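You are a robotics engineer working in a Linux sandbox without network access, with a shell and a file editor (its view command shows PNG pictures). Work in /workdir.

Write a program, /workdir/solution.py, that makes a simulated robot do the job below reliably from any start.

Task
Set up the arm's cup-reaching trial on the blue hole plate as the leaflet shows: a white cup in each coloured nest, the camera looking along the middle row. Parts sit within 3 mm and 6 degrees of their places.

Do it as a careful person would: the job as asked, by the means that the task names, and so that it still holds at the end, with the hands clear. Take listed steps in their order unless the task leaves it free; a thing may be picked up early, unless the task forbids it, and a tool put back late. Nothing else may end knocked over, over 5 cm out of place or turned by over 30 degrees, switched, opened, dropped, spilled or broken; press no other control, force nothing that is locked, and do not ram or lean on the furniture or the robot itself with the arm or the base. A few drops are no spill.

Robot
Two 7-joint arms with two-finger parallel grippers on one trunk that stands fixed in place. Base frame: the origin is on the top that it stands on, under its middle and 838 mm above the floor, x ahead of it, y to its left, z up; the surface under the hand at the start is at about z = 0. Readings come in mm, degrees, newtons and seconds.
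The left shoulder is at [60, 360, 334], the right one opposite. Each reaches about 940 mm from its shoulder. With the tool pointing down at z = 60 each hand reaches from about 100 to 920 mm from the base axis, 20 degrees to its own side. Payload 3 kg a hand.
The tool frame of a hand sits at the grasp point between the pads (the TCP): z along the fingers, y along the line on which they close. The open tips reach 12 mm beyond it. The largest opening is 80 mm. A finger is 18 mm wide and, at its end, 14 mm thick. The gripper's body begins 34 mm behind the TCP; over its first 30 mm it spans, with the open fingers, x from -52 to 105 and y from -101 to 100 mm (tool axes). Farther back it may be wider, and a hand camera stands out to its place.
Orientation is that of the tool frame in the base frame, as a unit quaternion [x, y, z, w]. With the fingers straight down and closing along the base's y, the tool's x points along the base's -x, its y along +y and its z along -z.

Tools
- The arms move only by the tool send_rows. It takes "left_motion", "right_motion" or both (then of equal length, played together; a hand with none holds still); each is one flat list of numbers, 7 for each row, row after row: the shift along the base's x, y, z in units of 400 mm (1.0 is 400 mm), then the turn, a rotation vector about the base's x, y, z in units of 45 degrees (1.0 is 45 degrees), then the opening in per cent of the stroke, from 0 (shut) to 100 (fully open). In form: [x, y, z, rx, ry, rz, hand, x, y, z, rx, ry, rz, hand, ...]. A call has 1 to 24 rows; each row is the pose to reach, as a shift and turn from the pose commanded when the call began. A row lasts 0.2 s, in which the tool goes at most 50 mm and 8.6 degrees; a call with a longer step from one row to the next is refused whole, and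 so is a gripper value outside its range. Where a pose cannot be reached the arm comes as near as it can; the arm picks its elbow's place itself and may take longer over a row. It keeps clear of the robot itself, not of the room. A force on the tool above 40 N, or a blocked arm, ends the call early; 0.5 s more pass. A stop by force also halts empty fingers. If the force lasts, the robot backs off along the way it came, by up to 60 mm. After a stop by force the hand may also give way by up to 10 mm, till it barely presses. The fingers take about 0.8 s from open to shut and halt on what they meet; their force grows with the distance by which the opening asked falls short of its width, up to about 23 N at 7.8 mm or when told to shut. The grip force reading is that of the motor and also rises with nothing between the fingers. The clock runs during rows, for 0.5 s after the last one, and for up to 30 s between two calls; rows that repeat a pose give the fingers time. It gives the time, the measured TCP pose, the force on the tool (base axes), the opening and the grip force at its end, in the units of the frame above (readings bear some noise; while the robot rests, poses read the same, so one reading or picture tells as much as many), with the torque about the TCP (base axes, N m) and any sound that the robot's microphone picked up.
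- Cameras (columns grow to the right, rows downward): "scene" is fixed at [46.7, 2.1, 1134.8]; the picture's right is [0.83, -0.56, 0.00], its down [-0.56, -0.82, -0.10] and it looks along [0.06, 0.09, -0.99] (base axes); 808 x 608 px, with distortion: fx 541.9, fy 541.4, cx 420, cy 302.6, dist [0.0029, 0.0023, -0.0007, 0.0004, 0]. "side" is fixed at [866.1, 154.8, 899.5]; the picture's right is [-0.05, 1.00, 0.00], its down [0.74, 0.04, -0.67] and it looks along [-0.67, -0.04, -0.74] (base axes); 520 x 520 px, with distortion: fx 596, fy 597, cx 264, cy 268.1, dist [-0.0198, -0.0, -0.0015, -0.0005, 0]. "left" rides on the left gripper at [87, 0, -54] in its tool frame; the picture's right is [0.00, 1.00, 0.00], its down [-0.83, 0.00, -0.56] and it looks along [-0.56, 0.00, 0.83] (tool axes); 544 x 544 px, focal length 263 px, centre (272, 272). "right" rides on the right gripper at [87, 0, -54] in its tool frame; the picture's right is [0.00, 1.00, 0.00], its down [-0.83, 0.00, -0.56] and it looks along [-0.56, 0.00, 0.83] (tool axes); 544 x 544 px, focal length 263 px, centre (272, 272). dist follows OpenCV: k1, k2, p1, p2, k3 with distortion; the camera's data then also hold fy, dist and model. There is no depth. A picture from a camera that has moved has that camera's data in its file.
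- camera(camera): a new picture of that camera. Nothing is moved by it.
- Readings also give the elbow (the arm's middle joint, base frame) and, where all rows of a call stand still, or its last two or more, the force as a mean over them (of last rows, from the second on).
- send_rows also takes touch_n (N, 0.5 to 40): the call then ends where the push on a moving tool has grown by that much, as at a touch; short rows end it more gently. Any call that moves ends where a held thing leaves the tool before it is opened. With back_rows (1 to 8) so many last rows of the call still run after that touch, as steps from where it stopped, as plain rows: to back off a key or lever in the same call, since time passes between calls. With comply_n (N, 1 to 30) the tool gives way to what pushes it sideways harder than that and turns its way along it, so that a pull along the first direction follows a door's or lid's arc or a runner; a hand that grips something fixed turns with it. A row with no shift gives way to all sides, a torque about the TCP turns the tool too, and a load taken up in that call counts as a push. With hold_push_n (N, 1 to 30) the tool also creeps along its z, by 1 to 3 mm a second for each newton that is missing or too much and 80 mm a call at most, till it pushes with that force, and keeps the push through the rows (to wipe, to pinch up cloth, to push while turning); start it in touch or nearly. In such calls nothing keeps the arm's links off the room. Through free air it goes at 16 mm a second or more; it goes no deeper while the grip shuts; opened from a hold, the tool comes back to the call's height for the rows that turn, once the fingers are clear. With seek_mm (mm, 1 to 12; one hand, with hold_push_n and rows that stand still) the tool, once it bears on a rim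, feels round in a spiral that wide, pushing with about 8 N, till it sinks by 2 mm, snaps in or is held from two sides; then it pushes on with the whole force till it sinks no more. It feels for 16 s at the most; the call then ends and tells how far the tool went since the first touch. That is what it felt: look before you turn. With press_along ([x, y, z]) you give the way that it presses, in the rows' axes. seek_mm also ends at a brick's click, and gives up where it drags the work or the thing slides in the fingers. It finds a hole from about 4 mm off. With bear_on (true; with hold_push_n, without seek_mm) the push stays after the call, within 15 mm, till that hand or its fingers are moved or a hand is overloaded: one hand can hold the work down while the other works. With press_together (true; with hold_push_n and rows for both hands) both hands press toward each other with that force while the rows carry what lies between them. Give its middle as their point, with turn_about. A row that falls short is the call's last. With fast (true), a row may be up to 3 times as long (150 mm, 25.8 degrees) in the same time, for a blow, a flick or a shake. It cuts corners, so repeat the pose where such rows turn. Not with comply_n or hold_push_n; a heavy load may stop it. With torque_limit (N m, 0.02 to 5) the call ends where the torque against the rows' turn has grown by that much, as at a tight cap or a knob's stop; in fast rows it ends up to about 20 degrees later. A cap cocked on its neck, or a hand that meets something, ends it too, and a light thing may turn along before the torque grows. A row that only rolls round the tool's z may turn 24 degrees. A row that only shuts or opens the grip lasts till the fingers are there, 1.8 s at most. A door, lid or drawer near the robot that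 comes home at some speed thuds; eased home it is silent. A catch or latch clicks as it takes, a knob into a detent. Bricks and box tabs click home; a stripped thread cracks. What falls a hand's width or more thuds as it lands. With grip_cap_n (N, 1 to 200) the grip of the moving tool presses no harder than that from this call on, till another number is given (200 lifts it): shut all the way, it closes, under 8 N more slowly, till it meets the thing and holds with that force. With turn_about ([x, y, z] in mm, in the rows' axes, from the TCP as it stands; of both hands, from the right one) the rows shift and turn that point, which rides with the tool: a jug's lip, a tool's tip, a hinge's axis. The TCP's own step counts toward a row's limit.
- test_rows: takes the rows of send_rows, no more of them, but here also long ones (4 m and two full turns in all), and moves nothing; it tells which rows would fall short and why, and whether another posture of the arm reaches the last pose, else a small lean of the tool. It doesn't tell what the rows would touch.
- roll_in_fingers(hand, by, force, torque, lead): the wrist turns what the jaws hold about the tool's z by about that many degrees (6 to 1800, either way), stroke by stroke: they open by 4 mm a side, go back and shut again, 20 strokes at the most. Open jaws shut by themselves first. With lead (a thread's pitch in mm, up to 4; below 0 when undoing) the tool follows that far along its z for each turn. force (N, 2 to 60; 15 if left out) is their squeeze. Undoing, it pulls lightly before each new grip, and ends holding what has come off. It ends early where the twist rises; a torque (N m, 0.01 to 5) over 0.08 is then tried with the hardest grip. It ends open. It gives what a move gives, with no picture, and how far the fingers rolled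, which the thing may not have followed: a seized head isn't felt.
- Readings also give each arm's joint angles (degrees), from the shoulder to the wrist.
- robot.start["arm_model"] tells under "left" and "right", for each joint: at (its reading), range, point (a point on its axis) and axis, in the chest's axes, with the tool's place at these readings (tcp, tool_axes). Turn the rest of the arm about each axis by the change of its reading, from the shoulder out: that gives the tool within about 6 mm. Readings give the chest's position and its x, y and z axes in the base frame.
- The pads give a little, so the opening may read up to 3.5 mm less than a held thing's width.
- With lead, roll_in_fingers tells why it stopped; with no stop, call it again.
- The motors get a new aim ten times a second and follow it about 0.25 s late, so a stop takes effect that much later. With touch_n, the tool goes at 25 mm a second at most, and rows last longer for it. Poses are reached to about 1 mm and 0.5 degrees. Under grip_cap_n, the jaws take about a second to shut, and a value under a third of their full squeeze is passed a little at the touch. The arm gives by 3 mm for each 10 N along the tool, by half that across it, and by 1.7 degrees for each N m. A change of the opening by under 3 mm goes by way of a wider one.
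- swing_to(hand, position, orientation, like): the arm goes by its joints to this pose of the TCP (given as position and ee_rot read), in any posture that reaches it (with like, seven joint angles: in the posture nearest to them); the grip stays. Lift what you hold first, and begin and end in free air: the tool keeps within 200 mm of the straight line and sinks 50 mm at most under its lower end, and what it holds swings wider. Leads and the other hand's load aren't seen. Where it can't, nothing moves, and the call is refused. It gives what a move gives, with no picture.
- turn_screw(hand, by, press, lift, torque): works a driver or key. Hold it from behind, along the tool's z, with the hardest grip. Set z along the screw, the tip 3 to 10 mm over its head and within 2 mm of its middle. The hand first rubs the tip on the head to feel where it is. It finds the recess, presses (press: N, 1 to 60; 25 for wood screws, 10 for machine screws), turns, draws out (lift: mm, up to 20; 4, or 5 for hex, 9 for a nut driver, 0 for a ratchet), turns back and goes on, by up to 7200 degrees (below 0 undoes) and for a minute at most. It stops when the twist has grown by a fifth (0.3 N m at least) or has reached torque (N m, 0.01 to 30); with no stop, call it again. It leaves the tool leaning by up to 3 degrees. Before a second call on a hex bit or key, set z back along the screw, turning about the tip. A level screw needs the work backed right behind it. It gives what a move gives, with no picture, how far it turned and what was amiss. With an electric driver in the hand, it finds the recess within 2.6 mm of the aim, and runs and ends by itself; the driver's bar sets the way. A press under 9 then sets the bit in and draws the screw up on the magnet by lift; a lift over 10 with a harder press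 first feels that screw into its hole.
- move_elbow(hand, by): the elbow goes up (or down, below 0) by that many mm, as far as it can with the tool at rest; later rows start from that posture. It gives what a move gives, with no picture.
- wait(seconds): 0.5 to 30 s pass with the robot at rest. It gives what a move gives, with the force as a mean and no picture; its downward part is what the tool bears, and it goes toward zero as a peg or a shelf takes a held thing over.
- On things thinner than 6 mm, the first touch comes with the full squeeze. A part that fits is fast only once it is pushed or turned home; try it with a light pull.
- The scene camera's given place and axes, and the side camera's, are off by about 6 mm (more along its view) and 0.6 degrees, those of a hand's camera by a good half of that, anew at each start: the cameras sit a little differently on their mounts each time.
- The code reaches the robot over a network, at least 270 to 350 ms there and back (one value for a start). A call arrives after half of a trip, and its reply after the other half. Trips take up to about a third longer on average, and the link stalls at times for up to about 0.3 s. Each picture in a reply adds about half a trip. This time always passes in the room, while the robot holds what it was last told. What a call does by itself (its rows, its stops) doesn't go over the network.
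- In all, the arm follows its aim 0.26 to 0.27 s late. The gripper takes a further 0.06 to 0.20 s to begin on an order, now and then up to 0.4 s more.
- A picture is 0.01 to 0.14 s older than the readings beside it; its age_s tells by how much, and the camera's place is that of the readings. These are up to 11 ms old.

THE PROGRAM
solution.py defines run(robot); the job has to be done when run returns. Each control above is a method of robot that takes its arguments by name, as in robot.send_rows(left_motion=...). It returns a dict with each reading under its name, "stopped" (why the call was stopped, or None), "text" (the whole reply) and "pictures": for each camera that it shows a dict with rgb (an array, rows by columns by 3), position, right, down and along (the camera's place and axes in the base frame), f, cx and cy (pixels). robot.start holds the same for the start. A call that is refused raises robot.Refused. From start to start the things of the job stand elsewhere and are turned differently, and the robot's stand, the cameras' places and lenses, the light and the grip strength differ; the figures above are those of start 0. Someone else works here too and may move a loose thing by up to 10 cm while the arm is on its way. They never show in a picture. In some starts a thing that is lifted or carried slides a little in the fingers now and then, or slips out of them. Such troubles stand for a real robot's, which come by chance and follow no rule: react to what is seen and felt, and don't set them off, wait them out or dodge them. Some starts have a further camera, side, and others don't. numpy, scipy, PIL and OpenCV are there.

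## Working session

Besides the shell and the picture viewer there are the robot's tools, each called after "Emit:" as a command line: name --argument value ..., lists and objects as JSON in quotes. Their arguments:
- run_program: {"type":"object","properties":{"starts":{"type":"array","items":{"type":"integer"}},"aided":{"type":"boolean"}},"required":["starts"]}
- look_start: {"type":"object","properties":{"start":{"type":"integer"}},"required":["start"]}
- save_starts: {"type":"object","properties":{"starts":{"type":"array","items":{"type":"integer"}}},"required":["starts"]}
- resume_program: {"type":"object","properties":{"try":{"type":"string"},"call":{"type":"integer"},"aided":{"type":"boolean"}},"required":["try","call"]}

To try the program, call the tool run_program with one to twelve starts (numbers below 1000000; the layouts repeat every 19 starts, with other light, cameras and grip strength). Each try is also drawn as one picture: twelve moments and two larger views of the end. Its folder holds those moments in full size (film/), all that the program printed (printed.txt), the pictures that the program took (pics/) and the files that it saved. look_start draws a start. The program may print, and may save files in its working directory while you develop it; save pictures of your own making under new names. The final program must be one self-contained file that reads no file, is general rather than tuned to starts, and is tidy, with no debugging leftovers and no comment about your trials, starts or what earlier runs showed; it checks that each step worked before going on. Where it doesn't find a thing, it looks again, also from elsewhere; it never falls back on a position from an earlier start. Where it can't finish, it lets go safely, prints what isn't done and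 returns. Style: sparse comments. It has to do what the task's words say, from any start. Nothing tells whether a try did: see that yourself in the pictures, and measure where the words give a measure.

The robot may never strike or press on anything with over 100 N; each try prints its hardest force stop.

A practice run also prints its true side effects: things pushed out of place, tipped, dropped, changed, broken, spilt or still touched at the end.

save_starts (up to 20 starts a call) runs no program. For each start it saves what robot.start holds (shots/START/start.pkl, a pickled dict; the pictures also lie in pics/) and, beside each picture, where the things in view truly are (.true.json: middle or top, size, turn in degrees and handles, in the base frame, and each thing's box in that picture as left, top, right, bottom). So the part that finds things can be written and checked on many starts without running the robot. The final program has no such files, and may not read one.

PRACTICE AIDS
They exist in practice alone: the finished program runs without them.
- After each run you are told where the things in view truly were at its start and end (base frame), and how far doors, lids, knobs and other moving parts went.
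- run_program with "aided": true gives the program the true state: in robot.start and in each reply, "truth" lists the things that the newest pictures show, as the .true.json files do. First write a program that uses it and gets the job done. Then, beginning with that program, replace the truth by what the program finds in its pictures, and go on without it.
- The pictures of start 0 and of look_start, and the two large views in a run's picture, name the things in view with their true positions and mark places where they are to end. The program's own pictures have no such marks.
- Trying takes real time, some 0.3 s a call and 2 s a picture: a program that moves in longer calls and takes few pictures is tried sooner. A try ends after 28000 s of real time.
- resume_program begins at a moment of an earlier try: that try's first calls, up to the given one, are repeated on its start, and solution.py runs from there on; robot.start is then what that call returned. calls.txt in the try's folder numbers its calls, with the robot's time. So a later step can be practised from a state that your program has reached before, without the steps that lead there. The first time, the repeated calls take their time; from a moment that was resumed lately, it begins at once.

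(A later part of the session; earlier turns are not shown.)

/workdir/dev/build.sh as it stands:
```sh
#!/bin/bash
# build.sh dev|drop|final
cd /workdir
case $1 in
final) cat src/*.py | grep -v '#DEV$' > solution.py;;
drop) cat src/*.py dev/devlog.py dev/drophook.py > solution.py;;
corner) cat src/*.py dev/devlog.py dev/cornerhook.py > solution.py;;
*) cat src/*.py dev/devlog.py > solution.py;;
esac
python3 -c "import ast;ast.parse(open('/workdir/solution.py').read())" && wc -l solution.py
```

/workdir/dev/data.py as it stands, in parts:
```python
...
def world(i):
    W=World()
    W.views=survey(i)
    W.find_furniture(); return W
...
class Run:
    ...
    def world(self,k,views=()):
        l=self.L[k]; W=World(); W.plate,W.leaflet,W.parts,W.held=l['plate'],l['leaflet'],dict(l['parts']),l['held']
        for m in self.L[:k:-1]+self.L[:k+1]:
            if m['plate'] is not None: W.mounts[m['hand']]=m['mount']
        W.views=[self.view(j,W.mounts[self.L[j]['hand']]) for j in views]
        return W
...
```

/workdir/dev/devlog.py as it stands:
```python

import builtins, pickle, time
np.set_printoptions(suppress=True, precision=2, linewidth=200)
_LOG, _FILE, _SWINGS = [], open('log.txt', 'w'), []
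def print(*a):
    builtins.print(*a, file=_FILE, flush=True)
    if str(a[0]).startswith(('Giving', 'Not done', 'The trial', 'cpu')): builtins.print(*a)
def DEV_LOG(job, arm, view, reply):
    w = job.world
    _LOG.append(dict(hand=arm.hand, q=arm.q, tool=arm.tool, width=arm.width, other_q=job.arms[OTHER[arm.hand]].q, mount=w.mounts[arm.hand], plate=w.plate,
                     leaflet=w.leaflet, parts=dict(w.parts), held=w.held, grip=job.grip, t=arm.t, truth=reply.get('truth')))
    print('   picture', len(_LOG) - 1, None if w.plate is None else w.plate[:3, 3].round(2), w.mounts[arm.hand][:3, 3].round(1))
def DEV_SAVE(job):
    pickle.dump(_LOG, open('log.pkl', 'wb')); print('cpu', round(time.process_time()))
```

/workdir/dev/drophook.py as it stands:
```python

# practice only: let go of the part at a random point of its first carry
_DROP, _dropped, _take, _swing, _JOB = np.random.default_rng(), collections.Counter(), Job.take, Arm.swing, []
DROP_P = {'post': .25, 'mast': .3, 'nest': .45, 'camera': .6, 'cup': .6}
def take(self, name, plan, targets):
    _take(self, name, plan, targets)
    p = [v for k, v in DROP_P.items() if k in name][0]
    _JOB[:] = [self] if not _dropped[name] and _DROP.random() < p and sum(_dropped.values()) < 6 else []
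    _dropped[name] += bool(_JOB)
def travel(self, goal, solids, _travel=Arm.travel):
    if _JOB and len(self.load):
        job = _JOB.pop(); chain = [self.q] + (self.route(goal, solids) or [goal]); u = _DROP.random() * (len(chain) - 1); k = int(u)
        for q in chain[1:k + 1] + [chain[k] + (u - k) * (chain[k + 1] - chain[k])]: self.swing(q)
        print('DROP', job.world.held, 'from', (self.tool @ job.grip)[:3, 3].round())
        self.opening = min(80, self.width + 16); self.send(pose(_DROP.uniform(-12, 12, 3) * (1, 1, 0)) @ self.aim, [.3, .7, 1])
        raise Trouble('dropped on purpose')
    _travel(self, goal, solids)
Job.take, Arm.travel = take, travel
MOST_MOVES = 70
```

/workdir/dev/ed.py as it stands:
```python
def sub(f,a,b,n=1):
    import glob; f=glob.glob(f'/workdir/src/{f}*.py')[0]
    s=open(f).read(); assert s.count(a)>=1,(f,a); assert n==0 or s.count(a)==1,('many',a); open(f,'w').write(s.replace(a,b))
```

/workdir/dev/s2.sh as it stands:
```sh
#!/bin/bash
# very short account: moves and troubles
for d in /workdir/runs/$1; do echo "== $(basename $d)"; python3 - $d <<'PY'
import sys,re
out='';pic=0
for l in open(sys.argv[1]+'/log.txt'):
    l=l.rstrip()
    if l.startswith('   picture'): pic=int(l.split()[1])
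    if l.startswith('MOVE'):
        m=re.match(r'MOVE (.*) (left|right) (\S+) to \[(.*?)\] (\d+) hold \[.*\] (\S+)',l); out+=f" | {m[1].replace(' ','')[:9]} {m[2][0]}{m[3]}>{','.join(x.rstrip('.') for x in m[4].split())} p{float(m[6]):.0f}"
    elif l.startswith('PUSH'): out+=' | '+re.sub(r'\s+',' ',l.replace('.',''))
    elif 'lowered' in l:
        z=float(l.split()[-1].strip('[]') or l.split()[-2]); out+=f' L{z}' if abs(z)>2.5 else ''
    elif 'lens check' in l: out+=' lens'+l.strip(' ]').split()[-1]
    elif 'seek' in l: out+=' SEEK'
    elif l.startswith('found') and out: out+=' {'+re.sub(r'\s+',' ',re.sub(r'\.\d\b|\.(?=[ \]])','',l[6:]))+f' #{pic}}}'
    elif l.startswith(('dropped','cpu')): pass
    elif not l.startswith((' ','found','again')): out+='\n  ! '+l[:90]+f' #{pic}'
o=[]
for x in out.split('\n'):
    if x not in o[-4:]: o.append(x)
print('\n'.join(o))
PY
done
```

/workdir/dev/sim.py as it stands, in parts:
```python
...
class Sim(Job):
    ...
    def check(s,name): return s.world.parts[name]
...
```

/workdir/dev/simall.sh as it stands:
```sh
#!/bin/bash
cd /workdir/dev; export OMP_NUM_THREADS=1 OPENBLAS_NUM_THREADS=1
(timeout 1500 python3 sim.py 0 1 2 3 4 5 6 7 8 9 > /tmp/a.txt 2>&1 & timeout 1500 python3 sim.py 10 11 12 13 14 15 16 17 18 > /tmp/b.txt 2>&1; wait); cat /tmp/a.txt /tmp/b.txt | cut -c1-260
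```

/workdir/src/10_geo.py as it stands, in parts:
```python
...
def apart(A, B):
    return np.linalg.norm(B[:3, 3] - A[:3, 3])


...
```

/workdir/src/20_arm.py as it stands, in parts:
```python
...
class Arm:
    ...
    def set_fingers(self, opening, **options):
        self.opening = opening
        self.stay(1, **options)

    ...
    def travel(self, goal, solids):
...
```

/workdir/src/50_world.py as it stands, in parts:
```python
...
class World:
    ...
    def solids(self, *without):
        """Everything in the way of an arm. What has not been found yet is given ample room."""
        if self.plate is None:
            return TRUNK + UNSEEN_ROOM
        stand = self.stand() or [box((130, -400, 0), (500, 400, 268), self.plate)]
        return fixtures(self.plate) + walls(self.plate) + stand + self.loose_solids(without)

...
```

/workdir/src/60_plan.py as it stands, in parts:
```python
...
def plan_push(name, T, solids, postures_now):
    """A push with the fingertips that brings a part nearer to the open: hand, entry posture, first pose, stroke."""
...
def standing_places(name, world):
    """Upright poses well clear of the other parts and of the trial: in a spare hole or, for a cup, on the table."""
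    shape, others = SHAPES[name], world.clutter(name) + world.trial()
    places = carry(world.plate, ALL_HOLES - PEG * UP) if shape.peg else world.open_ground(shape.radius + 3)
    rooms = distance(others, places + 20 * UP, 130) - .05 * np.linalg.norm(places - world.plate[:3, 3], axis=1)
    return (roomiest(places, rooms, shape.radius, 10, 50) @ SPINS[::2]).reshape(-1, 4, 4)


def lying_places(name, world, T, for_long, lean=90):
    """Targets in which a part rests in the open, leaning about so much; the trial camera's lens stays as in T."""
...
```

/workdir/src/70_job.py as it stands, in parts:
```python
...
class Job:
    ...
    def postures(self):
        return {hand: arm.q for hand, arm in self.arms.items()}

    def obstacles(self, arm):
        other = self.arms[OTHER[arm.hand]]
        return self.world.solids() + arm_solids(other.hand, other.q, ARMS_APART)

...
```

```bash
cd /workdir/dev; cp -r ../src /tmp/src_027; python3 - <<'E'
from ed import sub
sub('70','''        choices = [standing_places(name, world)] + lying_places(name, world, T, True)[:8]
''','''        lying, tried = lying_places(name, world, T, True), 4 * self.moved.count(name)
        choices = [standing_places(name, world)] + (lying[tried:] + lying[:tried])[:8]
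''')
sub('70','''        arm.set_fingers(0)
        arm.travel(entry, self.obstacles(arm))
        T = self.check(name)
''','''        arm.set_fingers(0)
        self.failures.append((hand, start))
        arm.travel(entry, self.obstacles(arm))
        self.failures.pop()
        T = self.check(name)
''')
sub('70','''        world = self.world
        push = self.cleared.count(name) < 6 and plan_push(name, world.parts[name], world.solids(name), self.postures())
        return push and functools.partial(self.push, name, *push)
''','''        if self.cleared.count(name) < 6:
            push = plan_push(name, self.world.parts[name], self.world.solids(name), self.postures(), self.failures)
            return push and functools.partial(self.push, name, *push)
''')
sub('60','def plan_push(name, T, solids, postures_now):','def plan_push(name, T, solids, postures_now, failures):')
sub('60','''            if k is not None:
                way = np.concatenate''','''            if k is not None and all(other != hand or apart(failed, starts[k]) > 15 for other, failed in failures):
                way = np.concatenate''')
E
export OMP_NUM_THREADS=1 OPENBLAS_NUM_THREADS=1; (timeout 560 python3 -u sim.py -v stand 10 11 > /tmp/s10.txt 2>&1 & timeout 560 python3 -u sim.py -v stand 32 33 > /tmp/s32.txt 2>&1; wait); cut -c1-200 /tmp/s10.txt | head -40; echo; cut -c1-200 /tmp/s32.txt | head -40
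```

```text
10 (-100, 100) MOVE tall post right 2.4 to [193.  65.  31.] 2 hold [-7.  0. 50.] 90.0 open 40
MOVE tall post right 5.8 to [265.   0.   4.] 24 hold [-5.  0. 62.] 50.0 open 40
MOVE medium post left 2.0 to [265. 110.   4.] 24 hold [ 0.  0. 43.] 10.0 open 40
PUSH short post right [70. 86. 37.] [ 18. -32.   0.] 30.0
PUSH short post right [102.  -1.  23.] [ 0. 37.  0.] 30.0
MOVE green nest right 3.0 to [ 175. -115.    4.] 60 hold [ 0.  0. 25.] 10.0 open 66
MOVE yellow nest right 4.6 to [ 175. -115.    4.] 48 hold [ 1. -1. 21.] 30.0 open 66
MOVE short post right 5.4 to [164. 124.  31.] 2 hold [-7.  0. 16.] 110.0 open 40
MOVE short post right 3.2 to [ 66. 134.  13.] 2 hold [ 7.  0. 24.] 90.0 open 40
MOVE short post right 14.1 to [ 270. -243.   13.] 2 hold [-6.  0. 31.] 120.0 open 40
MOVE mast left 1.6 to [ 315. -115.    4.] 120 hold [  0.   0. 103.] 0.0 open 40
MOVE mast left 0.7 to [ 315. -115.    4.] 120 hold [  0.   0. 103.] 0.0 open 40
MOVE yellow nest left 1.2 to [ 175. -115.    4.] 72 hold [ 0.  0. 22.] 0.0 open 66
MOVE yellow nest left 1.4 to [ 175. -115.    4.] 72 hold [ 0.  0. 22.] 0.0 open 66
MOVE mast left 0.9 to [ 105. -115.    4.] 120 hold [  0.   0. 103.] 0.0 open 40
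MOVE yellow nest left 1.3 to [ 315. -115.    4.] 72 hold [ 0.  0. 22.] 0.0 open 66
MOVE short post left 2.7 to [ 277. -265.   13.] 2 hold [ 7.  0. 21.] 110.0 open 40
MOVE yellow nest left 1.2 to [ 315. -115.    4.] 72 hold [ 0.  0. 22.] 10.0 open 66
MOVE short post left 2.5 to [ 375. -287.   13.] 2 hold [-7.  0. 22.] 100.0 open 40
MOVE short post left 5.6 to [155. 165.   4.] 120 hold [-6.  0. 38.] 60.0 open 40
MOVE short post left 2.0 to [155.  55.   4.] 24 hold [ 0.  0. 40.] 10.0 open 40
MOVE mast right 3.0 to [210. 220.   4.] 24 hold [  0.   0. 103.] 30.0 open 40
MOVE red nest right 3.0 to [155.  55.  34.] 24 hold [ 0.  0. 25.] 20.0 open 66
MOVE yellow nest right 1.5 to [265. 110.  59.] 24 hold [ 0.  0. 22.] 0.0 open 66
MOVE green nest right 2.2 to [265.   0.  84.] 24 hold [ 0.  0. 25.] 10.0 open 66
MOVE camera left 5.0 to [210. 220. 119.] 1 hold [ 1. -2. 51.] 30.0 open 54.4
MOVE cup 2 left 2.6 to [155.  55.  54.] 24 hold [ 0.  0. 41.] 30.0 open 66
MOVE cup 3 left 2.8 to [265. 110.  79.] 24 hold [ 0.  0. 46.] 40.0 open 66
MOVE cup 1 right 3.1 to [265.   0. 104.] 24 hold [ 0.  0. 37.] 30.0 open 66
10 ok 609s cpu 189 tp:r2.4*90 tp:r5.8 mp:l2.0 PUSH-sp:r[ 18. -32.]z37l30 PUSH-sp:r[ 0. 37.]z23l30 gn:r3.0*0 yn:r4.6*0 sp:r5.4*90 sp:r3.2*90 sp:r14.1*90 mm:l1.6*0 mm:l0.7*0 yn:l1.2*0 yn:l1.4*0 mm:l0.9*

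32 (-100, 100) MOVE tall post right 6.5 to [178.  65.  31.] 2 hold [-6. -0. 23.] 120.0 open 40
MOVE tall post right 5.6 to [265.   0.   4.] 24 hold [ 6.  0. 54.] 60.0 open 40
MOVE medium post right 1.0 to [265. 110.   4.] 24 hold [ 0.  0. 43.] 10.0 open 40
MOVE short post left 4.0 to [155.  55.   4.] 24 hold [ 2.  1. 38.] 30.0 open 40
MOVE mast right 1.9 to [210. 220.   4.] 24 hold [  0.   0. 103.] 0.0 open 40
MOVE camera right 1.7 to [ 105. -115.    4.] 120 hold [ 0.  0. 56.] 0.0 open 54.4
MOVE cup 2 left 6.4 to [ 120. -175.    0.] 120 hold [ 0.  0. 46.] 50.0 open 66
PUSH red nest left [248. 314.  37.] [-32. -18.   0.] 30.0
no clear way for the left arm
MOVE mast right 2.1 to [155. 165.   4.] 120 hold [  0.   0. 103.] 0.0 open 40
PUSH red nest right [255. 295.  21.] [-37.   0.   0.] 15.0
PUSH red nest left [220. 305.  36.] [-36. -10.   0.] 45.0
MOVE yellow nest right 3.4 to [315. 335.   4.] 48 hold [ 0.  0. 25.] 10.0 open 66
MOVE mast right 1.5 to [210. 220.   4.] 24 hold [  0.   0. 103.] 0.0 open 40
13 STUCK I find no way to grasp the red nest 278s cpu 127 tp:r6.5*90 tp:r5.6 mp:r1.0 sp:l4.0 mm:r1.9 cc:r1.7*0 c2:l6.4*0 mm:r2.1*0 PUSH-rn:r[-37.   0.]z21l15 PUSH-rn:l[-36. -10.]z36l45 yn:r3.4*0 mm:r1
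```

```bash
cd /workdir/dev; ./simall.sh
```

```text
0 ok 341s cpu 28 tp:l2.9 mp:l2.8*90 mp:l6.4 sp:l1.5 mm:l1.2 rn:r3.2 yn:r3.5 gn:r3.0 cc:r2.6 cc:r1.0 c2:r1.0 c3:r1.1 c1:l1.8 []
1 ok 314s cpu 31 sp:l1.5*0 tp:l1.1 mp:l1.1 sp:l1.5 mm:l1.2 rn:l2.4 yn:l3.3 gn:l2.5 cc:r3.1 c3:r1.1 c2:r1.4 c1:r1.6 []
2 ok 284s cpu 26 tp:l0.9 mp:l0.3 sp:l1.7 mm:l1.2 rn:r2.5 yn:r2.7 gn:r2.3 cc:r1.3 c3:r2.4 c2:r1.4 c1:r1.7 []
3 ok 335s cpu 37 tp:l1.4 mp:r4.5 sp:l4.4 mm:l2.5 yn:l4.7 rn:r2.9 gn:l3.3 cc:r4.1 c2:r1.5 c3:l3.0 c1:l1.3 []
4 ok 290s cpu 26 tp:r6.3 mp:r1.1 sp:r1.8 mm:r1.1 rn:r2.5 yn:l2.1 gn:l4.1 cc:l1.7 c2:l1.5 c3:l1.6 c1:l1.8 []
5 ok 324s cpu 31 tp:l1.9 mp:l0.9 sp:l1.4 rn:l2.9*0 mm:l1.2 rn:r2.6 yn:r1.5 cc:r1.3*0 gn:r2.4 cc:r1.3 c2:r1.2 c3:r1.9 c1:r1.7 []
6 ok 307s cpu 27 tp:l1.7 mp:l3.3 sp:l1.2 gn:r2.4*0 mm:r1.2 rn:r2.9 yn:r1.2 gn:r1.7 cc:r1.5 c3:r1.2 c1:r1.5 c2:r1.3 []
7 ok 320s cpu 28 tp:l1.0 mp:l1.1 sp:l1.4 mm:l1.2 rn:l2.0 yn:l1.6 gn:l2.4 cc:l5.0 cc:l1.7 c3:r3.3 c2:r1.7 c1:r1.6 []
8 ok 305s cpu 22 tp:l1.1 mp:l0.6 sp:l1.9 mm:l1.2 rn:r5.3 yn:l2.2 gn:l2.4 cc:l5.6 cc:l2.1 c3:l1.3 c1:l0.7 c2:l1.2 []
9 ok 290s cpu 23 tp:l0.9 mp:l0.4 sp:l1.7 mm:l1.2 rn:l1.4 yn:r5.3 gn:r2.9 cc:r3.3 c2:r0.8 c1:r1.5 c3:r1.9 []
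10 ok 341s cpu 36 tp:l1.7*90 tp:l6.0 mp:l2.3 sp:l2.5*90 sp:r7.1 mm:r1.4 rn:r2.9 yn:r1.5 gn:r2.1 cc:l2.7 c2:l1.3 c1:l1.5 c3:r2.8 []
11 ok 313s cpu 34 tp:l0.8 mp:l0.9 sp:l1.2 mm:l1.2 rn:l1.4 yn:l3.1 gn:r2.6 cc:r6.2 cc:r0.8 c2:r1.2 c3:r2.5 c1:r1.7 []
12 ok 297s cpu 24 tp:l0.9 mp:r4.9 sp:l2.7 mm:l1.3 rn:l1.4 yn:r2.3 gn:r3.0 cc:r2.1 c2:r0.9 c1:r1.5 c3:r1.5 []
13 ok 335s cpu 31 tp:l2.9*90 tp:l6.1 mp:l1.0 sp:l2.2 mm:l1.1 rn:r4.4 yn:r1.6 gn:l2.3 cc:l2.2 c3:r4.1 c1:r1.5 c2:r2.2 []
14 ok 299s cpu 26 tp:l1.4 mp:l0.4 sp:l1.1 mm:l1.2 rn:l1.4 yn:r3.0 gn:l2.3 cc:r3.2 c3:l4.6 c2:l1.4 c1:r2.4 []
15 ok 323s cpu 29 tp:l0.9 mp:l4.4 sp:l1.6 mm:l1.3 rn:l1.4 yn:l2.7 gn:r2.4 cc:l7.5 cc:r1.8 c1:r1.2 c2:r1.1 c3:r2.1 []
16 ok 355s cpu 42 tp:l1.8*90 tp:l5.8 mp:l1.0 sp:l1.6 mm:l1.2 rn:l1.5 yn:l2.4 gn:l1.6 cc:r9.9*93 cc:r5.7 cc:r1.6 c2:r1.3 c1:r1.4 c3:r3.4 []
17 ok 284s cpu 22 tp:l1.0 mp:l0.8 sp:l1.6 mm:l1.2 rn:l1.5 yn:l2.0 gn:l1.8 cc:l7.4 c2:r2.2 c3:r1.6 c1:r1.7 []
18 ok 303s cpu 23 tp:l1.1 mp:l3.3 sp:l1.7 yn:r3.0*0 mm:r1.4 rn:r2.2 yn:r1.8 gn:r1.5 cc:r1.9 c2:r0.9 c1:l1.8 c3:l4.6 []
```

```bash
cd /workdir; dev/build.sh dev
```

```text
1871 solution.py
```

Emit:
run_program --starts '[231,238,241,243,244,247]' --aided true

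```text
start 231: the program ran to its end; ended at 954 s after 409 calls; force stops 0; side effects: none; picture: runs/028_start231/film.png
truly, at the start (base frame, mm): short post middle [210.0, -310.0, 22.0], turned 83.0 degrees; red cup nest middle [297.0, 191.0, 15.0], turned 117.0 degrees; white trial cup middle [377.0, 353.0, 25.0], turned 75.0 degrees; medium post middle [38.0, 80.0, 35.0], turned -67.0 degrees; yellow cup nest middle [110.0, -52.0, 14.0], turned -174.0 degrees; white trial cup middle [406.0, 242.0, 25.0], turned -164.0 degrees; tall post middle [85.0, -127.0, 47.0], turned 16.0 degrees; green cup nest middle [323.0, 54.0, 14.0], turned 92.0 degrees; white trial cup middle [250.0, 346.0, 25.0], turned -132.0 degrees; camera mast middle [315.0, -215.0, 69.0], turned -90.0 degrees; white trial camera middle [52.0, 157.0, 39.0], turned 178.0 degrees; leaflet middle [473.0, -102.0, 133.0], turned -91.0 degrees; cell camera head middle [777.0, 431.0, 123.0], turned to 0.0 degrees (shut -90.0, open 90.0); cell camera lens middle [798.0, 406.0, 132.0], turned to -0.1 degrees (shut -15.0, open 60.0); cell camera middle [776.0, 451.0, 87.0], turned -90.0 degrees; camera lead middle [702.0, 521.0, 19.0]
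truly, at the end (base frame, mm): short post middle [155.0, -45.0, 26.0], turned 69.0 degrees; red cup nest middle [155.0, -45.0, 49.0], turned -85.0 degrees; white trial cup middle [265.0, -99.0, 129.0], turned -15.0 degrees; medium post middle [265.0, 10.0, 39.0], turned -112.0 degrees; yellow cup nest middle [265.0, 10.0, 74.0], turned 155.0 degrees; white trial cup middle [156.0, -44.0, 79.0], turned -15.0 degrees; tall post middle [265.0, -100.0, 51.0], turned 106.0 degrees; green cup nest middle [265.0, -100.0, 99.0], turned 55.0 degrees; white trial cup middle [266.0, 11.0, 104.0], turned -102.0 degrees; camera mast middle [210.0, 120.0, 69.0], turned -165.0 degrees; white trial camera middle [210.0, 117.0, 158.0], turned 0.0 degrees
truly, parts that move: cell camera head turns from -90 (shut) to 90 (open) degrees: 0 at the start, 0 to 0 on the way, 0 at the end; cell camera lens turns from -15 (shut) to 60 (open) degrees: -0.1 at the start, -0.1 to -0.1 on the way, -0.1 at the end; tester lid clamp turns from 0 (shut) to 90 (open) degrees: 90 at the start, 90 to 90 on the way, 90 at the end; tester lid turns from 0 (shut) to 100 (open) degrees: -0 at the start, -0 to -0 on the way, -0 at the end; sprung pin bed slides from 0 (shut) to 1 (open) mm: -0 at the start, -0 to -0 on the way, -0 at the end
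The trial is set up.
cpu 195

start 238: the program ran to its end; ended at 671 s after 308 calls; force stops 0; side effects: none; picture: runs/028_start238/film.png
truly, at the start (base frame, mm): short post middle [180.0, -39.0, 13.0], turned 87.0 degrees; red cup nest middle [264.0, 168.0, 14.0], turned -158.0 degrees; white trial cup middle [250.0, 320.0, 25.0], turned -159.0 degrees; medium post middle [235.0, -289.0, 35.0], turned -1.0 degrees; yellow cup nest middle [126.0, 72.0, 15.0], turned -46.0 degrees; white trial cup middle [402.0, 330.0, 25.0], turned 23.0 degrees; tall post middle [447.0, -63.0, 13.0], turned -96.0 degrees; green cup nest middle [141.0, -110.0, 15.0], turned 164.0 degrees; white trial cup middle [374.0, 187.0, 25.0], turned -63.0 degrees; camera mast middle [415.0, -215.0, 69.0], turned -90.0 degrees; white trial camera middle [517.0, 367.0, 39.0], turned 123.0 degrees; leaflet middle [616.0, -64.0, 133.0], turned -81.0 degrees; cell camera head middle [877.0, 431.0, 123.0], turned to 0.0 degrees (shut -90.0, open 90.0); camera lead middle [802.0, 521.0, 19.0]; cell camera lens middle [898.0, 405.0, 132.0], turned to -0.1 degrees (shut -15.0, open 60.0); cell camera middle [876.0, 451.0, 87.0], turned -90.0 degrees
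truly, at the end (base frame, mm): short post middle [255.0, -45.0, 26.0], turned 156.0 degrees; red cup nest middle [255.0, -45.0, 49.0], turned 34.0 degrees; white trial cup middle [366.0, -101.0, 129.0], turned -173.0 degrees; medium post middle [365.0, 10.0, 39.0], turned 44.0 degrees; yellow cup nest middle [365.0, 10.0, 74.0], turned -136.0 degrees; white trial cup middle [366.0, 10.0, 104.0], turned -68.0 degrees; tall post middle [365.0, -100.0, 51.0], turned 41.0 degrees; green cup nest middle [365.0, -100.0, 99.0], turned 134.0 degrees; white trial cup middle [255.0, -45.0, 79.0], turned -153.0 degrees; camera mast middle [310.0, 120.0, 69.0], turned -44.0 degrees; white trial camera middle [310.0, 117.0, 158.0], turned 0.0 degrees
truly, parts that move: cell camera head turns from -90 (shut) to 90 (open) degrees: 0 at the start, 0 to 0 on the way, 0 at the end; cell camera lens turns from -15 (shut) to 60 (open) degrees: -0.1 at the start, -0.1 to -0.1 on the way, -0.1 at the end; tester lid clamp turns from 0 (shut) to 90 (open) degrees: 90 at the start, 90 to 90 on the way, 90 at the end; tester lid turns from 0 (shut) to 100 (open) degrees: -0 at the start, -0 to -0 on the way, -0 at the end; sprung pin bed slides from 0 (shut) to 1 (open) mm: -0 at the start, -0 to -0 on the way, -0 at the end
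The trial is set up.
cpu 113

start 241: the program ran to its end; ended at 634 s after 280 calls; force stops 0; side effects: none; picture: runs/028_start241/film.png
truly, at the start (base frame, mm): short post middle [164.0, -265.0, 22.0], turned 15.0 degrees; red cup nest middle [311.0, 199.0, 14.0], turned 104.0 degrees; white trial cup middle [229.0, 347.0, 25.0], turned 69.0 degrees; medium post middle [445.0, 75.0, 35.0], turned 21.0 degrees; yellow cup nest middle [161.0, 52.0, 15.0], turned -52.0 degrees; white trial cup middle [110.0, 229.0, 25.0], turned 169.0 degrees; tall post middle [177.0, -19.0, 13.0], turned -97.0 degrees; green cup nest middle [155.0, -124.0, 15.0], turned 27.0 degrees; white trial cup middle [470.0, 329.0, 25.0], turned 165.0 degrees; camera mast middle [415.0, -215.0, 69.0], turned -90.0 degrees; white trial camera middle [421.0, 139.0, 39.0], turned 164.0 degrees; leaflet middle [585.0, -41.0, 133.0], turned -89.0 degrees
truly, at the end (base frame, mm): short post middle [255.0, -45.0, 26.0], turned -104.0 degrees; red cup nest middle [255.0, -45.0, 49.0], turned 11.0 degrees; white trial cup middle [365.0, -101.0, 129.0], turned 24.0 degrees; medium post middle [365.0, 10.0, 39.0], turned 21.0 degrees; yellow cup nest middle [365.0, 10.0, 74.0], turned 32.0 degrees; white trial cup middle [255.0, -45.0, 79.0], turned -116.0 degrees; tall post middle [365.0, -100.0, 51.0], turned -100.0 degrees; green cup nest middle [365.0, -101.0, 99.0], turned 87.0 degrees; white trial cup middle [364.0, 10.0, 104.0], turned 153.0 degrees; camera mast middle [310.0, 120.0, 69.0], turned -75.0 degrees; white trial camera middle [310.0, 116.0, 158.0], turned -2.0 degrees
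truly, parts that move: tester lid clamp turns from 0 (shut) to 90 (open) degrees: 90 at the start, 90 to 90 on the way, 90 at the end; cell camera head turns from -90 (shut) to 90 (open) degrees: 0 at the start, 0 to 0 on the way, 0 at the end; cell camera lens turns from -15 (shut) to 60 (open) degrees: -0.1 at the start, -0.1 to -0.1 on the way, -0.1 at the end
The trial is set up.
cpu 115

start 243: the program ran to its end; ended at 700 s after 331 calls; force stops 0; side effects: none; picture: runs/028_start243/film.png
truly, at the start (base frame, mm): short post middle [236.0, -269.0, 22.0], turned 74.0 degrees; red cup nest middle [160.0, -21.0, 15.0], turned 171.0 degrees; white trial cup middle [254.0, 321.0, 25.0], turned -80.0 degrees; medium post middle [75.0, -41.0, 35.0], turned -62.0 degrees; yellow cup nest middle [419.0, 279.0, 14.0], turned -168.0 degrees; white trial cup middle [425.0, 72.0, 25.0], turned 94.0 degrees; tall post middle [448.0, -106.0, 47.0], turned 81.0 degrees; green cup nest middle [254.0, 189.0, 15.0], turned -7.0 degrees; white trial cup middle [103.0, 95.0, 25.0], turned 118.0 degrees; camera mast middle [415.0, -215.0, 69.0], turned -90.0 degrees; white trial camera middle [171.0, 78.0, 24.0], turned 90.0 degrees; leaflet middle [606.0, -25.0, 133.0], turned -85.0 degrees; cell camera head middle [877.0, 431.0, 123.0], turned to 0.0 degrees (shut -90.0, open 90.0); cell camera lens middle [898.0, 406.0, 132.0], turned to -0.1 degrees (shut -15.0, open 60.0); cell camera middle [876.0, 452.0, 87.0], turned -90.0 degrees; camera lead middle [802.0, 521.0, 19.0]
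truly, at the end (base frame, mm): short post middle [255.0, -45.0, 26.0], turned 74.0 degrees; red cup nest middle [255.0, -45.0, 49.0], turned 97.0 degrees; white trial cup middle [364.0, -101.0, 129.0], turned -155.0 degrees; medium post middle [365.0, 10.0, 39.0], turned -55.0 degrees; yellow cup nest middle [366.0, 10.0, 74.0], turned -78.0 degrees; white trial cup middle [365.0, 11.0, 104.0], turned 35.0 degrees; tall post middle [365.0, -100.0, 51.0], turned 125.0 degrees; green cup nest middle [365.0, -100.0, 99.0], turned 18.0 degrees; white trial cup middle [256.0, -44.0, 79.0], turned 104.0 degrees; camera mast middle [310.0, 120.0, 69.0], turned -86.0 degrees; white trial camera middle [310.0, 117.0, 158.0], turned -1.0 degrees
truly, parts that move: cell camera head turns from -90 (shut) to 90 (open) degrees: 0 at the start, 0 to 0 on the way, 0 at the end; cell camera lens turns from -15 (shut) to 60 (open) degrees: -0.1 at the start, -0.1 to -0.1 on the way, -0.1 at the end; tester lid clamp turns from 0 (shut) to 90 (open) degrees: 90 at the start, 90 to 90 on the way, 90 at the end; tester lid turns from 0 (shut) to 100 (open) degrees: -0 at the start, -0 to -0 on the way, -0 at the end; sprung pin bed slides from 0 (shut) to 1 (open) mm: -0 at the start, -0 to -0 on the way, -0 at the end
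The trial is set up.
cpu 112

start 244: the program ran to its end; ended at 549 s after 250 calls; force stops 0; side effects: none; picture: runs/028_start244/film.png
truly, at the start (base frame, mm): short post middle [263.0, -139.0, 22.0], turned 125.0 degrees; red cup nest middle [175.0, -117.0, 15.0], turned -129.0 degrees; white trial cup middle [104.0, 83.0, 25.0], turned -151.0 degrees; medium post middle [448.0, -277.0, 35.0], turned -162.0 degrees; yellow cup nest middle [409.0, 174.0, 14.0], turned 92.0 degrees; white trial cup middle [84.0, 209.0, 25.0], turned -65.0 degrees; tall post middle [450.0, -66.0, 13.0], turned 87.0 degrees; green cup nest middle [500.0, 304.0, 15.0], turned -116.0 degrees; white trial cup middle [382.0, 334.0, 25.0], turned -97.0 degrees; camera mast middle [415.0, -215.0, 69.0], turned -90.0 degrees; white trial camera middle [233.0, 311.0, 23.0], turned -8.0 degrees; leaflet middle [621.0, -49.0, 133.0], turned -98.0 degrees
truly, at the end (base frame, mm): short post middle [255.0, -45.0, 26.0], turned 170.0 degrees; red cup nest middle [255.0, -46.0, 49.0], turned -116.0 degrees; white trial cup middle [256.0, -45.0, 79.0], turned -151.0 degrees; medium post middle [365.0, 10.0, 39.0], turned -162.0 degrees; yellow cup nest middle [365.0, 9.0, 74.0], turned 125.0 degrees; white trial cup middle [365.0, -100.0, 129.0], turned -20.0 degrees; tall post middle [365.0, -100.0, 51.0], turned 3.0 degrees; green cup nest middle [365.0, -100.0, 99.0], turned -73.0 degrees; white trial cup middle [366.0, 10.0, 104.0], turned -127.0 degrees; camera mast middle [310.0, 120.0, 69.0], turned -75.0 degrees; white trial camera middle [310.0, 117.0, 158.0], turned -1.0 degrees
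truly, parts that move: tester lid clamp turns from 0 (shut) to 90 (open) degrees: 90 at the start, 90 to 90 on the way, 90 at the end; tester lid turns from 0 (shut) to 100 (open) degrees: -0 at the start, -0 to -0 on the way, -0 at the end
The trial is set up.
cpu 87

start 247: the program ran to its end; ended at 854 s after 361 calls; force stops 0; side effects: none; picture: runs/028_start247/film.png
truly, at the start (base frame, mm): short post middle [416.0, 66.0, 22.0], turned -50.0 degrees; red cup nest middle [298.0, 400.0, 15.0], turned 6.0 degrees; white trial cup middle [138.0, 195.0, 25.0], turned 92.0 degrees; medium post middle [176.0, -25.0, 13.0], turned -91.0 degrees; yellow cup nest middle [406.0, -42.0, 14.0], turned -82.0 degrees; white trial cup middle [452.0, 385.0, 25.0], turned 59.0 degrees; tall post middle [21.0, -126.0, 47.0], turned 143.0 degrees; green cup nest middle [100.0, 11.0, 15.0], turned 111.0 degrees; white trial cup middle [437.0, 149.0, 25.0], turned -3.0 degrees; camera mast middle [415.0, -165.0, 69.0], turned -90.0 degrees; white trial camera middle [337.0, 222.0, 39.0], turned -121.0 degrees; leaflet middle [613.0, 21.0, 133.0], turned -83.0 degrees
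truly, at the end (base frame, mm): short post middle [255.0, 5.0, 26.0], turned -35.0 degrees; red cup nest middle [255.0, 5.0, 49.0], turned 65.0 degrees; white trial cup middle [366.0, 61.0, 104.0], turned 152.0 degrees; medium post middle [365.0, 60.0, 39.0], turned 129.0 degrees; yellow cup nest middle [365.0, 61.0, 74.0], turned -154.0 degrees; white trial cup middle [365.0, -50.0, 129.0], turned -61.0 degrees; tall post middle [365.0, -50.0, 51.0], turned -157.0 degrees; green cup nest middle [365.0, -50.0, 99.0], turned 160.0 degrees; white trial cup middle [256.0, 5.0, 79.0], turned -153.0 degrees; camera mast middle [310.0, 170.0, 69.0], turned -75.0 degrees; white trial camera middle [310.0, 168.0, 158.0], turned 0.0 degrees
truly, parts that move: tester lid clamp turns from 0 (shut) to 90 (open) degrees: 90 at the start, 90 to 90 on the way, 90 at the end; tester lid turns from 0 (shut) to 100 (open) degrees: -0 at the start, -0 to -0 on the way, -0 at the end; sprung pin bed slides from 0 (shut) to 1 (open) mm: -0 at the start, -0 to -0 on the way, -0 at the end
The trial is set up.
cpu 193
```

```bash
cd /workdir/dev; ./s2.sh '028*'
```

```text
== 028_start231
 | tallpost l1.4>265,-100,4 p0 | mediumpos r4.5>265,10,4 p10 | shortpost l4.4>155,-45,4 p10 | mast l2.5>210,120,4 p30 | rednest r2.9>155,-45,34 p10
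  ! not where expected: red nest #21 {red nest 0.68 [339 137 14] 35 #30} | rednest l2.7>155,-45,34 p20 | PUSH yellow nest left [108 -98 35] [ 0 37 0] 150 {medium post 0.39 [264 10 38] 0 #52} | rednest l2.0>175,-215,4 p0 | PUSH yellow nest left [135 20 36] [-31 -54 0] 300 {medium post 0.35 [264 10 38] 0 #74} | yellownes l6.1>241,-353,26 p60 | rednest l1.5>155,-45,34 p0 | yellownes l6.9>265,10,59 p60 | greennest l3.3>265,-100,84 p20 | camera r4.1>209,120,119 p20 lens4.02 | camera r0.9>210,120,119 p0 lens2.02 | cup2 r1.7>155,-45,54 p10 | cup3 r3.0>265,10,79 p10 | cup1 r1.8>265,-100,104 p10
  ! The trial is set up. #112
== 028_start238
 | tallpost l1.7>293,10,31 p90 | tallpost l6.0>365,-100,4 p50 | mediumpos l2.3>365,10,4 p0 | shortpost l2.6>288,-365,13 p90 | shortpost r7.1>255,-45,4 p40
  ! REFUSED [-21. -33.  -1. 118.  -0.  95. -22.] [  2.  24.  -2. 134.  -0.  72.  -1.] it found #20 | mast r1.4>310,120,4 p0 | rednest r3.1>255,-45,34 p30 | yellownes r1.5>365,10,59 p10 | greennest r2.1>365,-100,84 p30 | camera l2.7>310,120,119 p10
  ! not where expected: camera #36 {camera 0.64 [463 307 22] 93 #45} | camera l7.7>271,-275,24 p90 | camera r6.9>310,120,119 p60 lens-150.5 | camera l2.7>310,120,119 p10 lens2. | cup2 l1.3>255,-45,54 p0 | cup1 l0.9>365,10,79 p0 | cup3 r2.9>365,-100,104 p10
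  ! The trial is set up. #74
== 028_start241
 | tallpost l2.9>278,-50,31 p90 | tallpost l6.1>365,-100,4 p50 | mediumpos l1.1>365,10,4 p10 | shortpost l2.8>255,-45,4 p20
  ! the short post did not come up #18 | mast l1.1>310,120,4 p0 | rednest r4.4>255,-45,34 p40 | yellownes r1.6>365,10,59 p10
  ! not where expected: yellow nest #27 {yellow nest 0.69 [117 136 14] 34 #36} {medium post 0.33 [364 9 38] 0 #45} | yellownes r2.6>365,10,59 p30 | greennest l2.5>365,-100,84 p10 | camera l2.3>310,120,119 p0 lens-3. | cup2 l4.5>255,-45,54 p50 | cup3 l1.1>365,10,79 p10 | cup1 l3.5>365,-100,104 p40
  ! The trial is set up. #73
== 028_start243
 | tallpost l0.9>364,-100,4 p0 | mediumpos l4.4>365,10,4 p20 | shortpost l1.6>254,-45,4 p10 | mast l1.3>310,120,4 p0
  ! the left arm was stopped on its way #18 {mast 0.61 [379 82 30] 90 #27} | mast r5.8>309,120,4 p50 SEEK | rednest r1.7>255,-45,34 p0 | yellownes r2.4>365,10,59 p30 | greennest r1.8>365,-100,84 p0
  ! the green nest did not come up #37 {green nest 0.61 [242 188 13] 33 #46} | PUSH green nest right [279 210 35] [-54 -31 0] 150 | greennest r3.4>364,-100,84 p40 | camera l7.5>310,120,119 p80 lens19.5 | camera r1.8>310,120,119 p0 lens-1.02 | cup3 r1.2>254,-45,54 p10 | cup1 r1.0>364,10,79 p0 | cup2 r1.9>364,-100,104 p10
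  ! The trial is set up. #85
== 028_start244
 | tallpost l1.8>262,25,31 p90 | tallpost l5.8>364,-100,4 p40 | mediumpos l1.0>365,10,4 p0 | shortpost l1.6>255,-45,4 p0 | mast l1.2>310,120,4 p0 | rednest l1.3>255,-45,34 p0 | yellownes l2.4>365,10,59 p30 | greennest l1.5>365,-100,84 p10 | camera r9.7>348,-375,24 p120 | camera r5.7>310,120,119 p70 lens119.5 | camera r1.6>310,120,119 p0 lens-0.02 | cup2 r1.3>255,-45,54 p10 | cup1 r1.3>365,10,79 p0 | cup3 r3.5>365,-100,104 p30
  ! The trial is set up. #61
== 028_start247
 | tallpost l2.9>365,-49,4 p10 | mediumpos l3.0>231,76,31 p90 | mediumpos l6.3>365,61,4 p40
  ! the medium post did not come up #15 {medium post 0.48 [260 94 31] 91 #24} | mediumpos r6.5>365,61,4 p40 | shortpost r1.6>255,5,4 p10 | mast r0.9>310,170,4 p0 | rednest r2.6>255,5,34 p10 | yellownes r3.5>365,61,59 p0
  ! the right arm was stopped on its way #37 {yellow nest 0.73 [488 29 14] 179 #46} | cup2 l1.1>130,-150,0 p0 | camera l2.8>276,-165,4 p30 lens28.42 | yellownes l2.7>371,-269,29 p180 | yellownes r15.4>356,-269,26 p120
  ! REFUSED [-75.  11.  81. 150. -61.  44. -94.] [-139.    2.  152.  164. -148.   13. -201.] i #57
  ! REFUSED [-75.  11.  81. 150. -61.  44. -94.] [-123.    6.  136.  167. -131.   27. -190.] i #57 | yellownes r4.7>365,61,59 p40 | greennest r3.7>365,-49,84 p40 | camera r2.5>310,170,119 p30 lens0.52 | cup2 l1.7>255,5,54 p0 | cup3 r1.8>365,60,79 p10 | cup1 l1.8>365,-50,104 p10
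  ! The trial is set up. #87
```

```bash
cd /workdir/runs; for p in "241:did not come up" "243:did not come up" "243:stopped on its way" "247:did not come up" "247:stopped on its way" "241:not where expected" "238:not where expected"; do s=${p%%:*}; k=${p#*:}; echo "=== $s $k"; grep -B9 -A3 "$k" 028_start$s/log.txt | grep -v '^   track' | cut -c1-190; done
```

```text
=== 241 did not come up
MOVE short post left 2.8 to [255. -45.   4.] 24 hold [ 0.  0. 34.] 20.0 open 40
  170s left swing  at [ 176.8 -243.6  100.4] off [0.6 0.  0.1] 0.1 w 60.4 F [0.7, -0.1, -0.1] 
  172s left rows  at [ 176.6 -243.7  100.5] off [ 0.4 -0.1  0.2] 0.1 w 40.3 F [-0.2, 0.0, -0.3] 
   picture 18 [309.7    9.89   0.  ] [-2.8  3.4 -1.4]
  176s left rows touch at [ 163.4 -263.8   34.7] off [-0.1  1.1  0.2] 0.1 w 40.3 F [-0.3, -0.1, 0.1] 
  178s left rows grip_ at [ 163.6 -263.8   34.9] off [0.1 1.1 0.4] 0.1 w 25.3 F [0.3, -1.0, 0.6] 
  179s left rows  at [ 163.6 -263.7   34.9] off [  0.1   1.2 -59.6] 0.1 w 25.3 F [0.4, 0.3, -0.1] 
the short post did not come up
  180s left rows  at [ 163.6 -263.7   34.9] off [   0.    0. -105.] 0.0 w 25.3 F [0.7, -0.6, -0.3] 
  181s left swing  at [ 163.5 -263.    58.8] off [-0.1  0.3 -0.6] 0.0 w 25.3 F [0.5, -0.2, 0.7] 
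  186s left swing  at [256.1 -45.9  99. ] off [0.9 0.1 0.1] 0.2 w 25.3 F [0.3, -0.6, -0.3] 
=== 243 did not come up
  314s right swing  at [348.7  95.1 206.1] off [ 0.1 -0.3  0.4] 0.5 w 79.9 F [-0.6, 0.3, 0.0] 
  316s right swing  at [253.  187.9  91.1] off [ 0.2 -0.7 -0.4] 0.2 w 79.9 F [0.0, 0.8, -0.4] 
  318s right rows  at [252.8 187.9  91.1] off [ 0.  -0.7 -0.4] 0.2 w 65.8 F [0.0, -0.1, 0.0] 
   picture 37 [309.56   9.88   0.  ] [-0.7 -0.8 -0.6]
  322s right rows touch at [252.5 189.3  22. ] off [-0.7  0.4  0.5] 0.2 w 65.8 F [-0.4, 0.7, 0.1] 
  324s right rows grip_ at [252.5 189.2  22.1] off [-0.7  0.3  0.6] 0.2 w 51.0 F [-0.2, 0.6, 0.3] 
  326s right rows  at [254.  189.2  81.6] off [0.8 0.3 0.1] 0.2 w 0.0 F [-0.5, 0.7, -0.4] stopped in row 6 (right hand): the held thing left the tool;
the green nest did not come up
  328s right rows grip_ at [254.  189.2  81.5] off [ 0.   0.  -0.1] 0.0 w 65.6 F [0.4, 0.9, 0.4] 
  330s right rows  at [253.6 189.5 201.6] off [-0.4  0.3  0.1] 0.0 w 65.6 F [-0.1, -0.4, -1.1] 
  333s right swing  at [ 355.  -135.8  302.2] off [ 0.  -0.8  0.2] 0.3 w 65.6 F [0.1, -0.6, -0.7] 
=== 243 stopped on its way
  155s left rows  at [ 414.8 -214.8  177.4] off [ 0.3 -0.1  0.4] 0.2 w 39.8 F [0.2, -0.3, -0.2] 
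   picture 18 [309.61   9.67   0.  ] [ 4.4 -0.4 -3.8]
  160s left rows touch at [ 414.9 -215.9  106.3] off [-0.2 -0.8 -0.7] 0.2 w 39.8 F [-0.5, 0.1, 0.5] 
  161s left rows grip_ at [ 414.9 -215.9  106.5] off [-0.2 -0.8 -0.5] 0.2 w 25.5 F [-0.5, 0.2, -0.7] 
  163s left rows  at [ 415.  -216.   166.3] off [-0.1 -0.9 -0.7] 0.2 w 26.0 F [-0.5, 0.7, -2.2] 
  166s left swing  at [388.7 -51.  219.8] off [ 0.1 -0.1  0. ] 0.3 w 26.0 F [-0.7, -0.4, -1.9] 
  168s left swing  at [315.  109.9 170. ] off [ 5.7 -9.   3.5] 0.7 w 0.1 F [1.0, 0.0, -0.4] stopped (left hand): the held thing left the tool; the comma
the left arm was stopped on its way
  169s left rows grip_ at [315.2 109.6 170. ] off [ 0.2 -0.3  0. ] 0.2 w 40.0 F [0.3, -0.2, 0.4] 
  170s left rows  at [315.1 108.6 200.2] off [-0.1 -1.   0.2] 0.2 w 40.0 F [0.6, 0.3, 0.3] 
  173s left swing  at [355.3  90.1 301.8] off [ 0.3  0.1 -0.2] 0.4 w 40.0 F [0.0, -0.5, 0.0] 
=== 247 did not come up
  126s left swing  at [341.1  92.   80.6] off [ 0.2 -0.5  0.1] 0.3 w 60.1 F [-1.3, 1.1, 1.2] 
  128s left rows  at [341.   92.   80.5] off [ 0.1 -0.5  0. ] 0.2 w 39.9 F [0.8, -0.8, 0.8] 
   picture 15 [309.83  60.55   0.  ] [-0.8 -3.  -4.4]
  132s left rows touch at [286.6  91.6  34.7] off [-1.2 -0.8 -0.8] 0.1 w 39.9 F [0.7, 0.1, 0.1] 
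  134s left rows grip_ at [286.8  91.5  34.8] off [-1.  -0.9 -0.7] 0.1 w 25.2 F [0.3, -1.2, 0.3] 
  136s left rows  at [287.   92.1  95.5] off [-0.8 -0.3  0. ] 0.1 w 0.0 F [0.4, 0.4, 0.1] 
the medium post did not come up
  137s left rows grip_ at [287.1  92.2  95.3] off [-0.7 -0.2 -0.2] 0.1 w 40.2 F [-0.9, 0.9, -0.6] 
  139s left rows  at [287.5  92.6 200.3] off [0.4 0.4 0. ] 0.0 w 40.2 F [0.3, 0.0, -1.1] 
  144s left swing  at [354.5  90.1 302.1] off [-0.5  0.1  0.1] 0.3 w 40.2 F [0.4, -0.1, -0.1] 
=== 247 stopped on its way
   picture 37 [310.15  60.44   0.  ] [ 0.8 -0.8 -3.3]
  323s right rows touch at [411.7 -42.9  23.7] off [-0.7 -0.8  0.4] 0.3 w 65.5 F [-0.6, 0.7, 0.0] 
  324s right rows grip_ at [411.6 -42.9  23.6] off [-0.8 -0.8  0.3] 0.2 w 50.7 F [0.5, 0.0, 0.7] 
  326s right rows  at [412.4 -42.   83. ] off [ 0.   0.1 -0.3] 0.2 w 50.7 F [0.7, -0.6, 0.3] 
  328s right swing  at [412.5 -41.9 107.7] off [ 0.1  0.  -0.3] 0.1 w 50.7 F [-0.5, -0.8, 0.2] 
  330s right swing  at [368.2  55.9 141.3] off [ 3.  -3.9 -2.5] 3.1 w 0.0 F [-0.3, 0.9, -0.2] stopped (right hand): the held thing left the tool; the comm
the right arm was stopped on its way
  332s right rows grip_ at [368.3  56.  141.3] off [0.1 0.1 0. ] 0.0 w 66.4 F [-0.5, 0.1, 0.7] 
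  333s right rows  at [369.   56.8 203. ] off [0.7 0.8 1.7] 0.1 w 66.4 F [0.3, 0.4, -0.8] 
  337s right swing  at [ 354.8 -134.8  302.3] off [-0.2  0.2  0.3] 0.2 w 66.4 F [0.2, 0.0, 0.1] 
=== 241 not where expected
MOVE yellow nest right 1.6 to [365.  10.  59.] 24 hold [ 0.  0. 22.] 10.0 open 66
  270s right swing  at [166.9  63.  190.5] off [-0.1  0.2  0.1] 0.3 w 65.7 F [-0.4, -0.3, 0.8] 
  272s right swing  at [166.4  62.8  90.6] off [-0.6  0.   0.2] 0.3 w 65.7 F [0.0, -0.3, -0.2] 
  273s right rows  at [166.5  62.7  90.6] off [-0.5 -0.1  0.2] 0.2 w 65.7 F [-0.3, 0.1, -0.4] 
   picture 27 [309.66   9.9    0.  ] [0.2 3.4 1.3]
not where expected: yellow nest
  276s right rows  at [166.5  62.6 210.8] off [ 0.  -0.1  0.2] 0.2 w 65.7 F [0.2, 0.0, 0.5] 
  278s right swing  at [ 355.5 -135.1  302.4] off [ 0.5 -0.1  0.4] 0.2 w 65.7 F [0.1, -0.4, 0.0] 
  279s right rows  at [ 354.7 -134.8  302.2] off [-0.3  0.2  0.2] 0.0 w 79.6 F [0.5, 0.6, 0.8] 
=== 238 not where expected
MOVE camera left 2.7 to [310. 120. 119.] 1 hold [ 0.  0. 56.] 10.0 open 54.4
  361s right swing  at [ 394.4 -494.8  552.9] off [0.2 0.2 0.3] 0.1 w 80.1 F [-0.6, 0.5, -0.7] 
  364s left swing  at [526.1 368.1 124.3] off [-0.2 -0.5 -0.6] 0.2 w 60.0 F [0.2, -0.2, -0.1] 
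  365s left rows  at [526.3 368.3 124.7] off [-0.  -0.3 -0.2] 0.3 w 54.9 F [-0.6, -0.1, 0.1] 
   picture 36 [310.1    9.73   0.  ] [-0.5  1.1 -0.7]
not where expected: camera
  367s left rows  at [526.2 369.1 214.5] off [-0.1  0.8 -0.2] 0.2 w 54.9 F [0.1, 0.6, 0.1] 
  372s left swing  at [354.7  89.6 301.7] off [-0.3 -0.4 -0.3] 0.3 w 54.9 F [0.9, 0.5, -0.2] 
  373s left rows  at [354.9  89.7 301.7] off [-0.1 -0.3 -0.3] 0.3 w 80.0 F [-0.1, 0.6, 0.3] 
```

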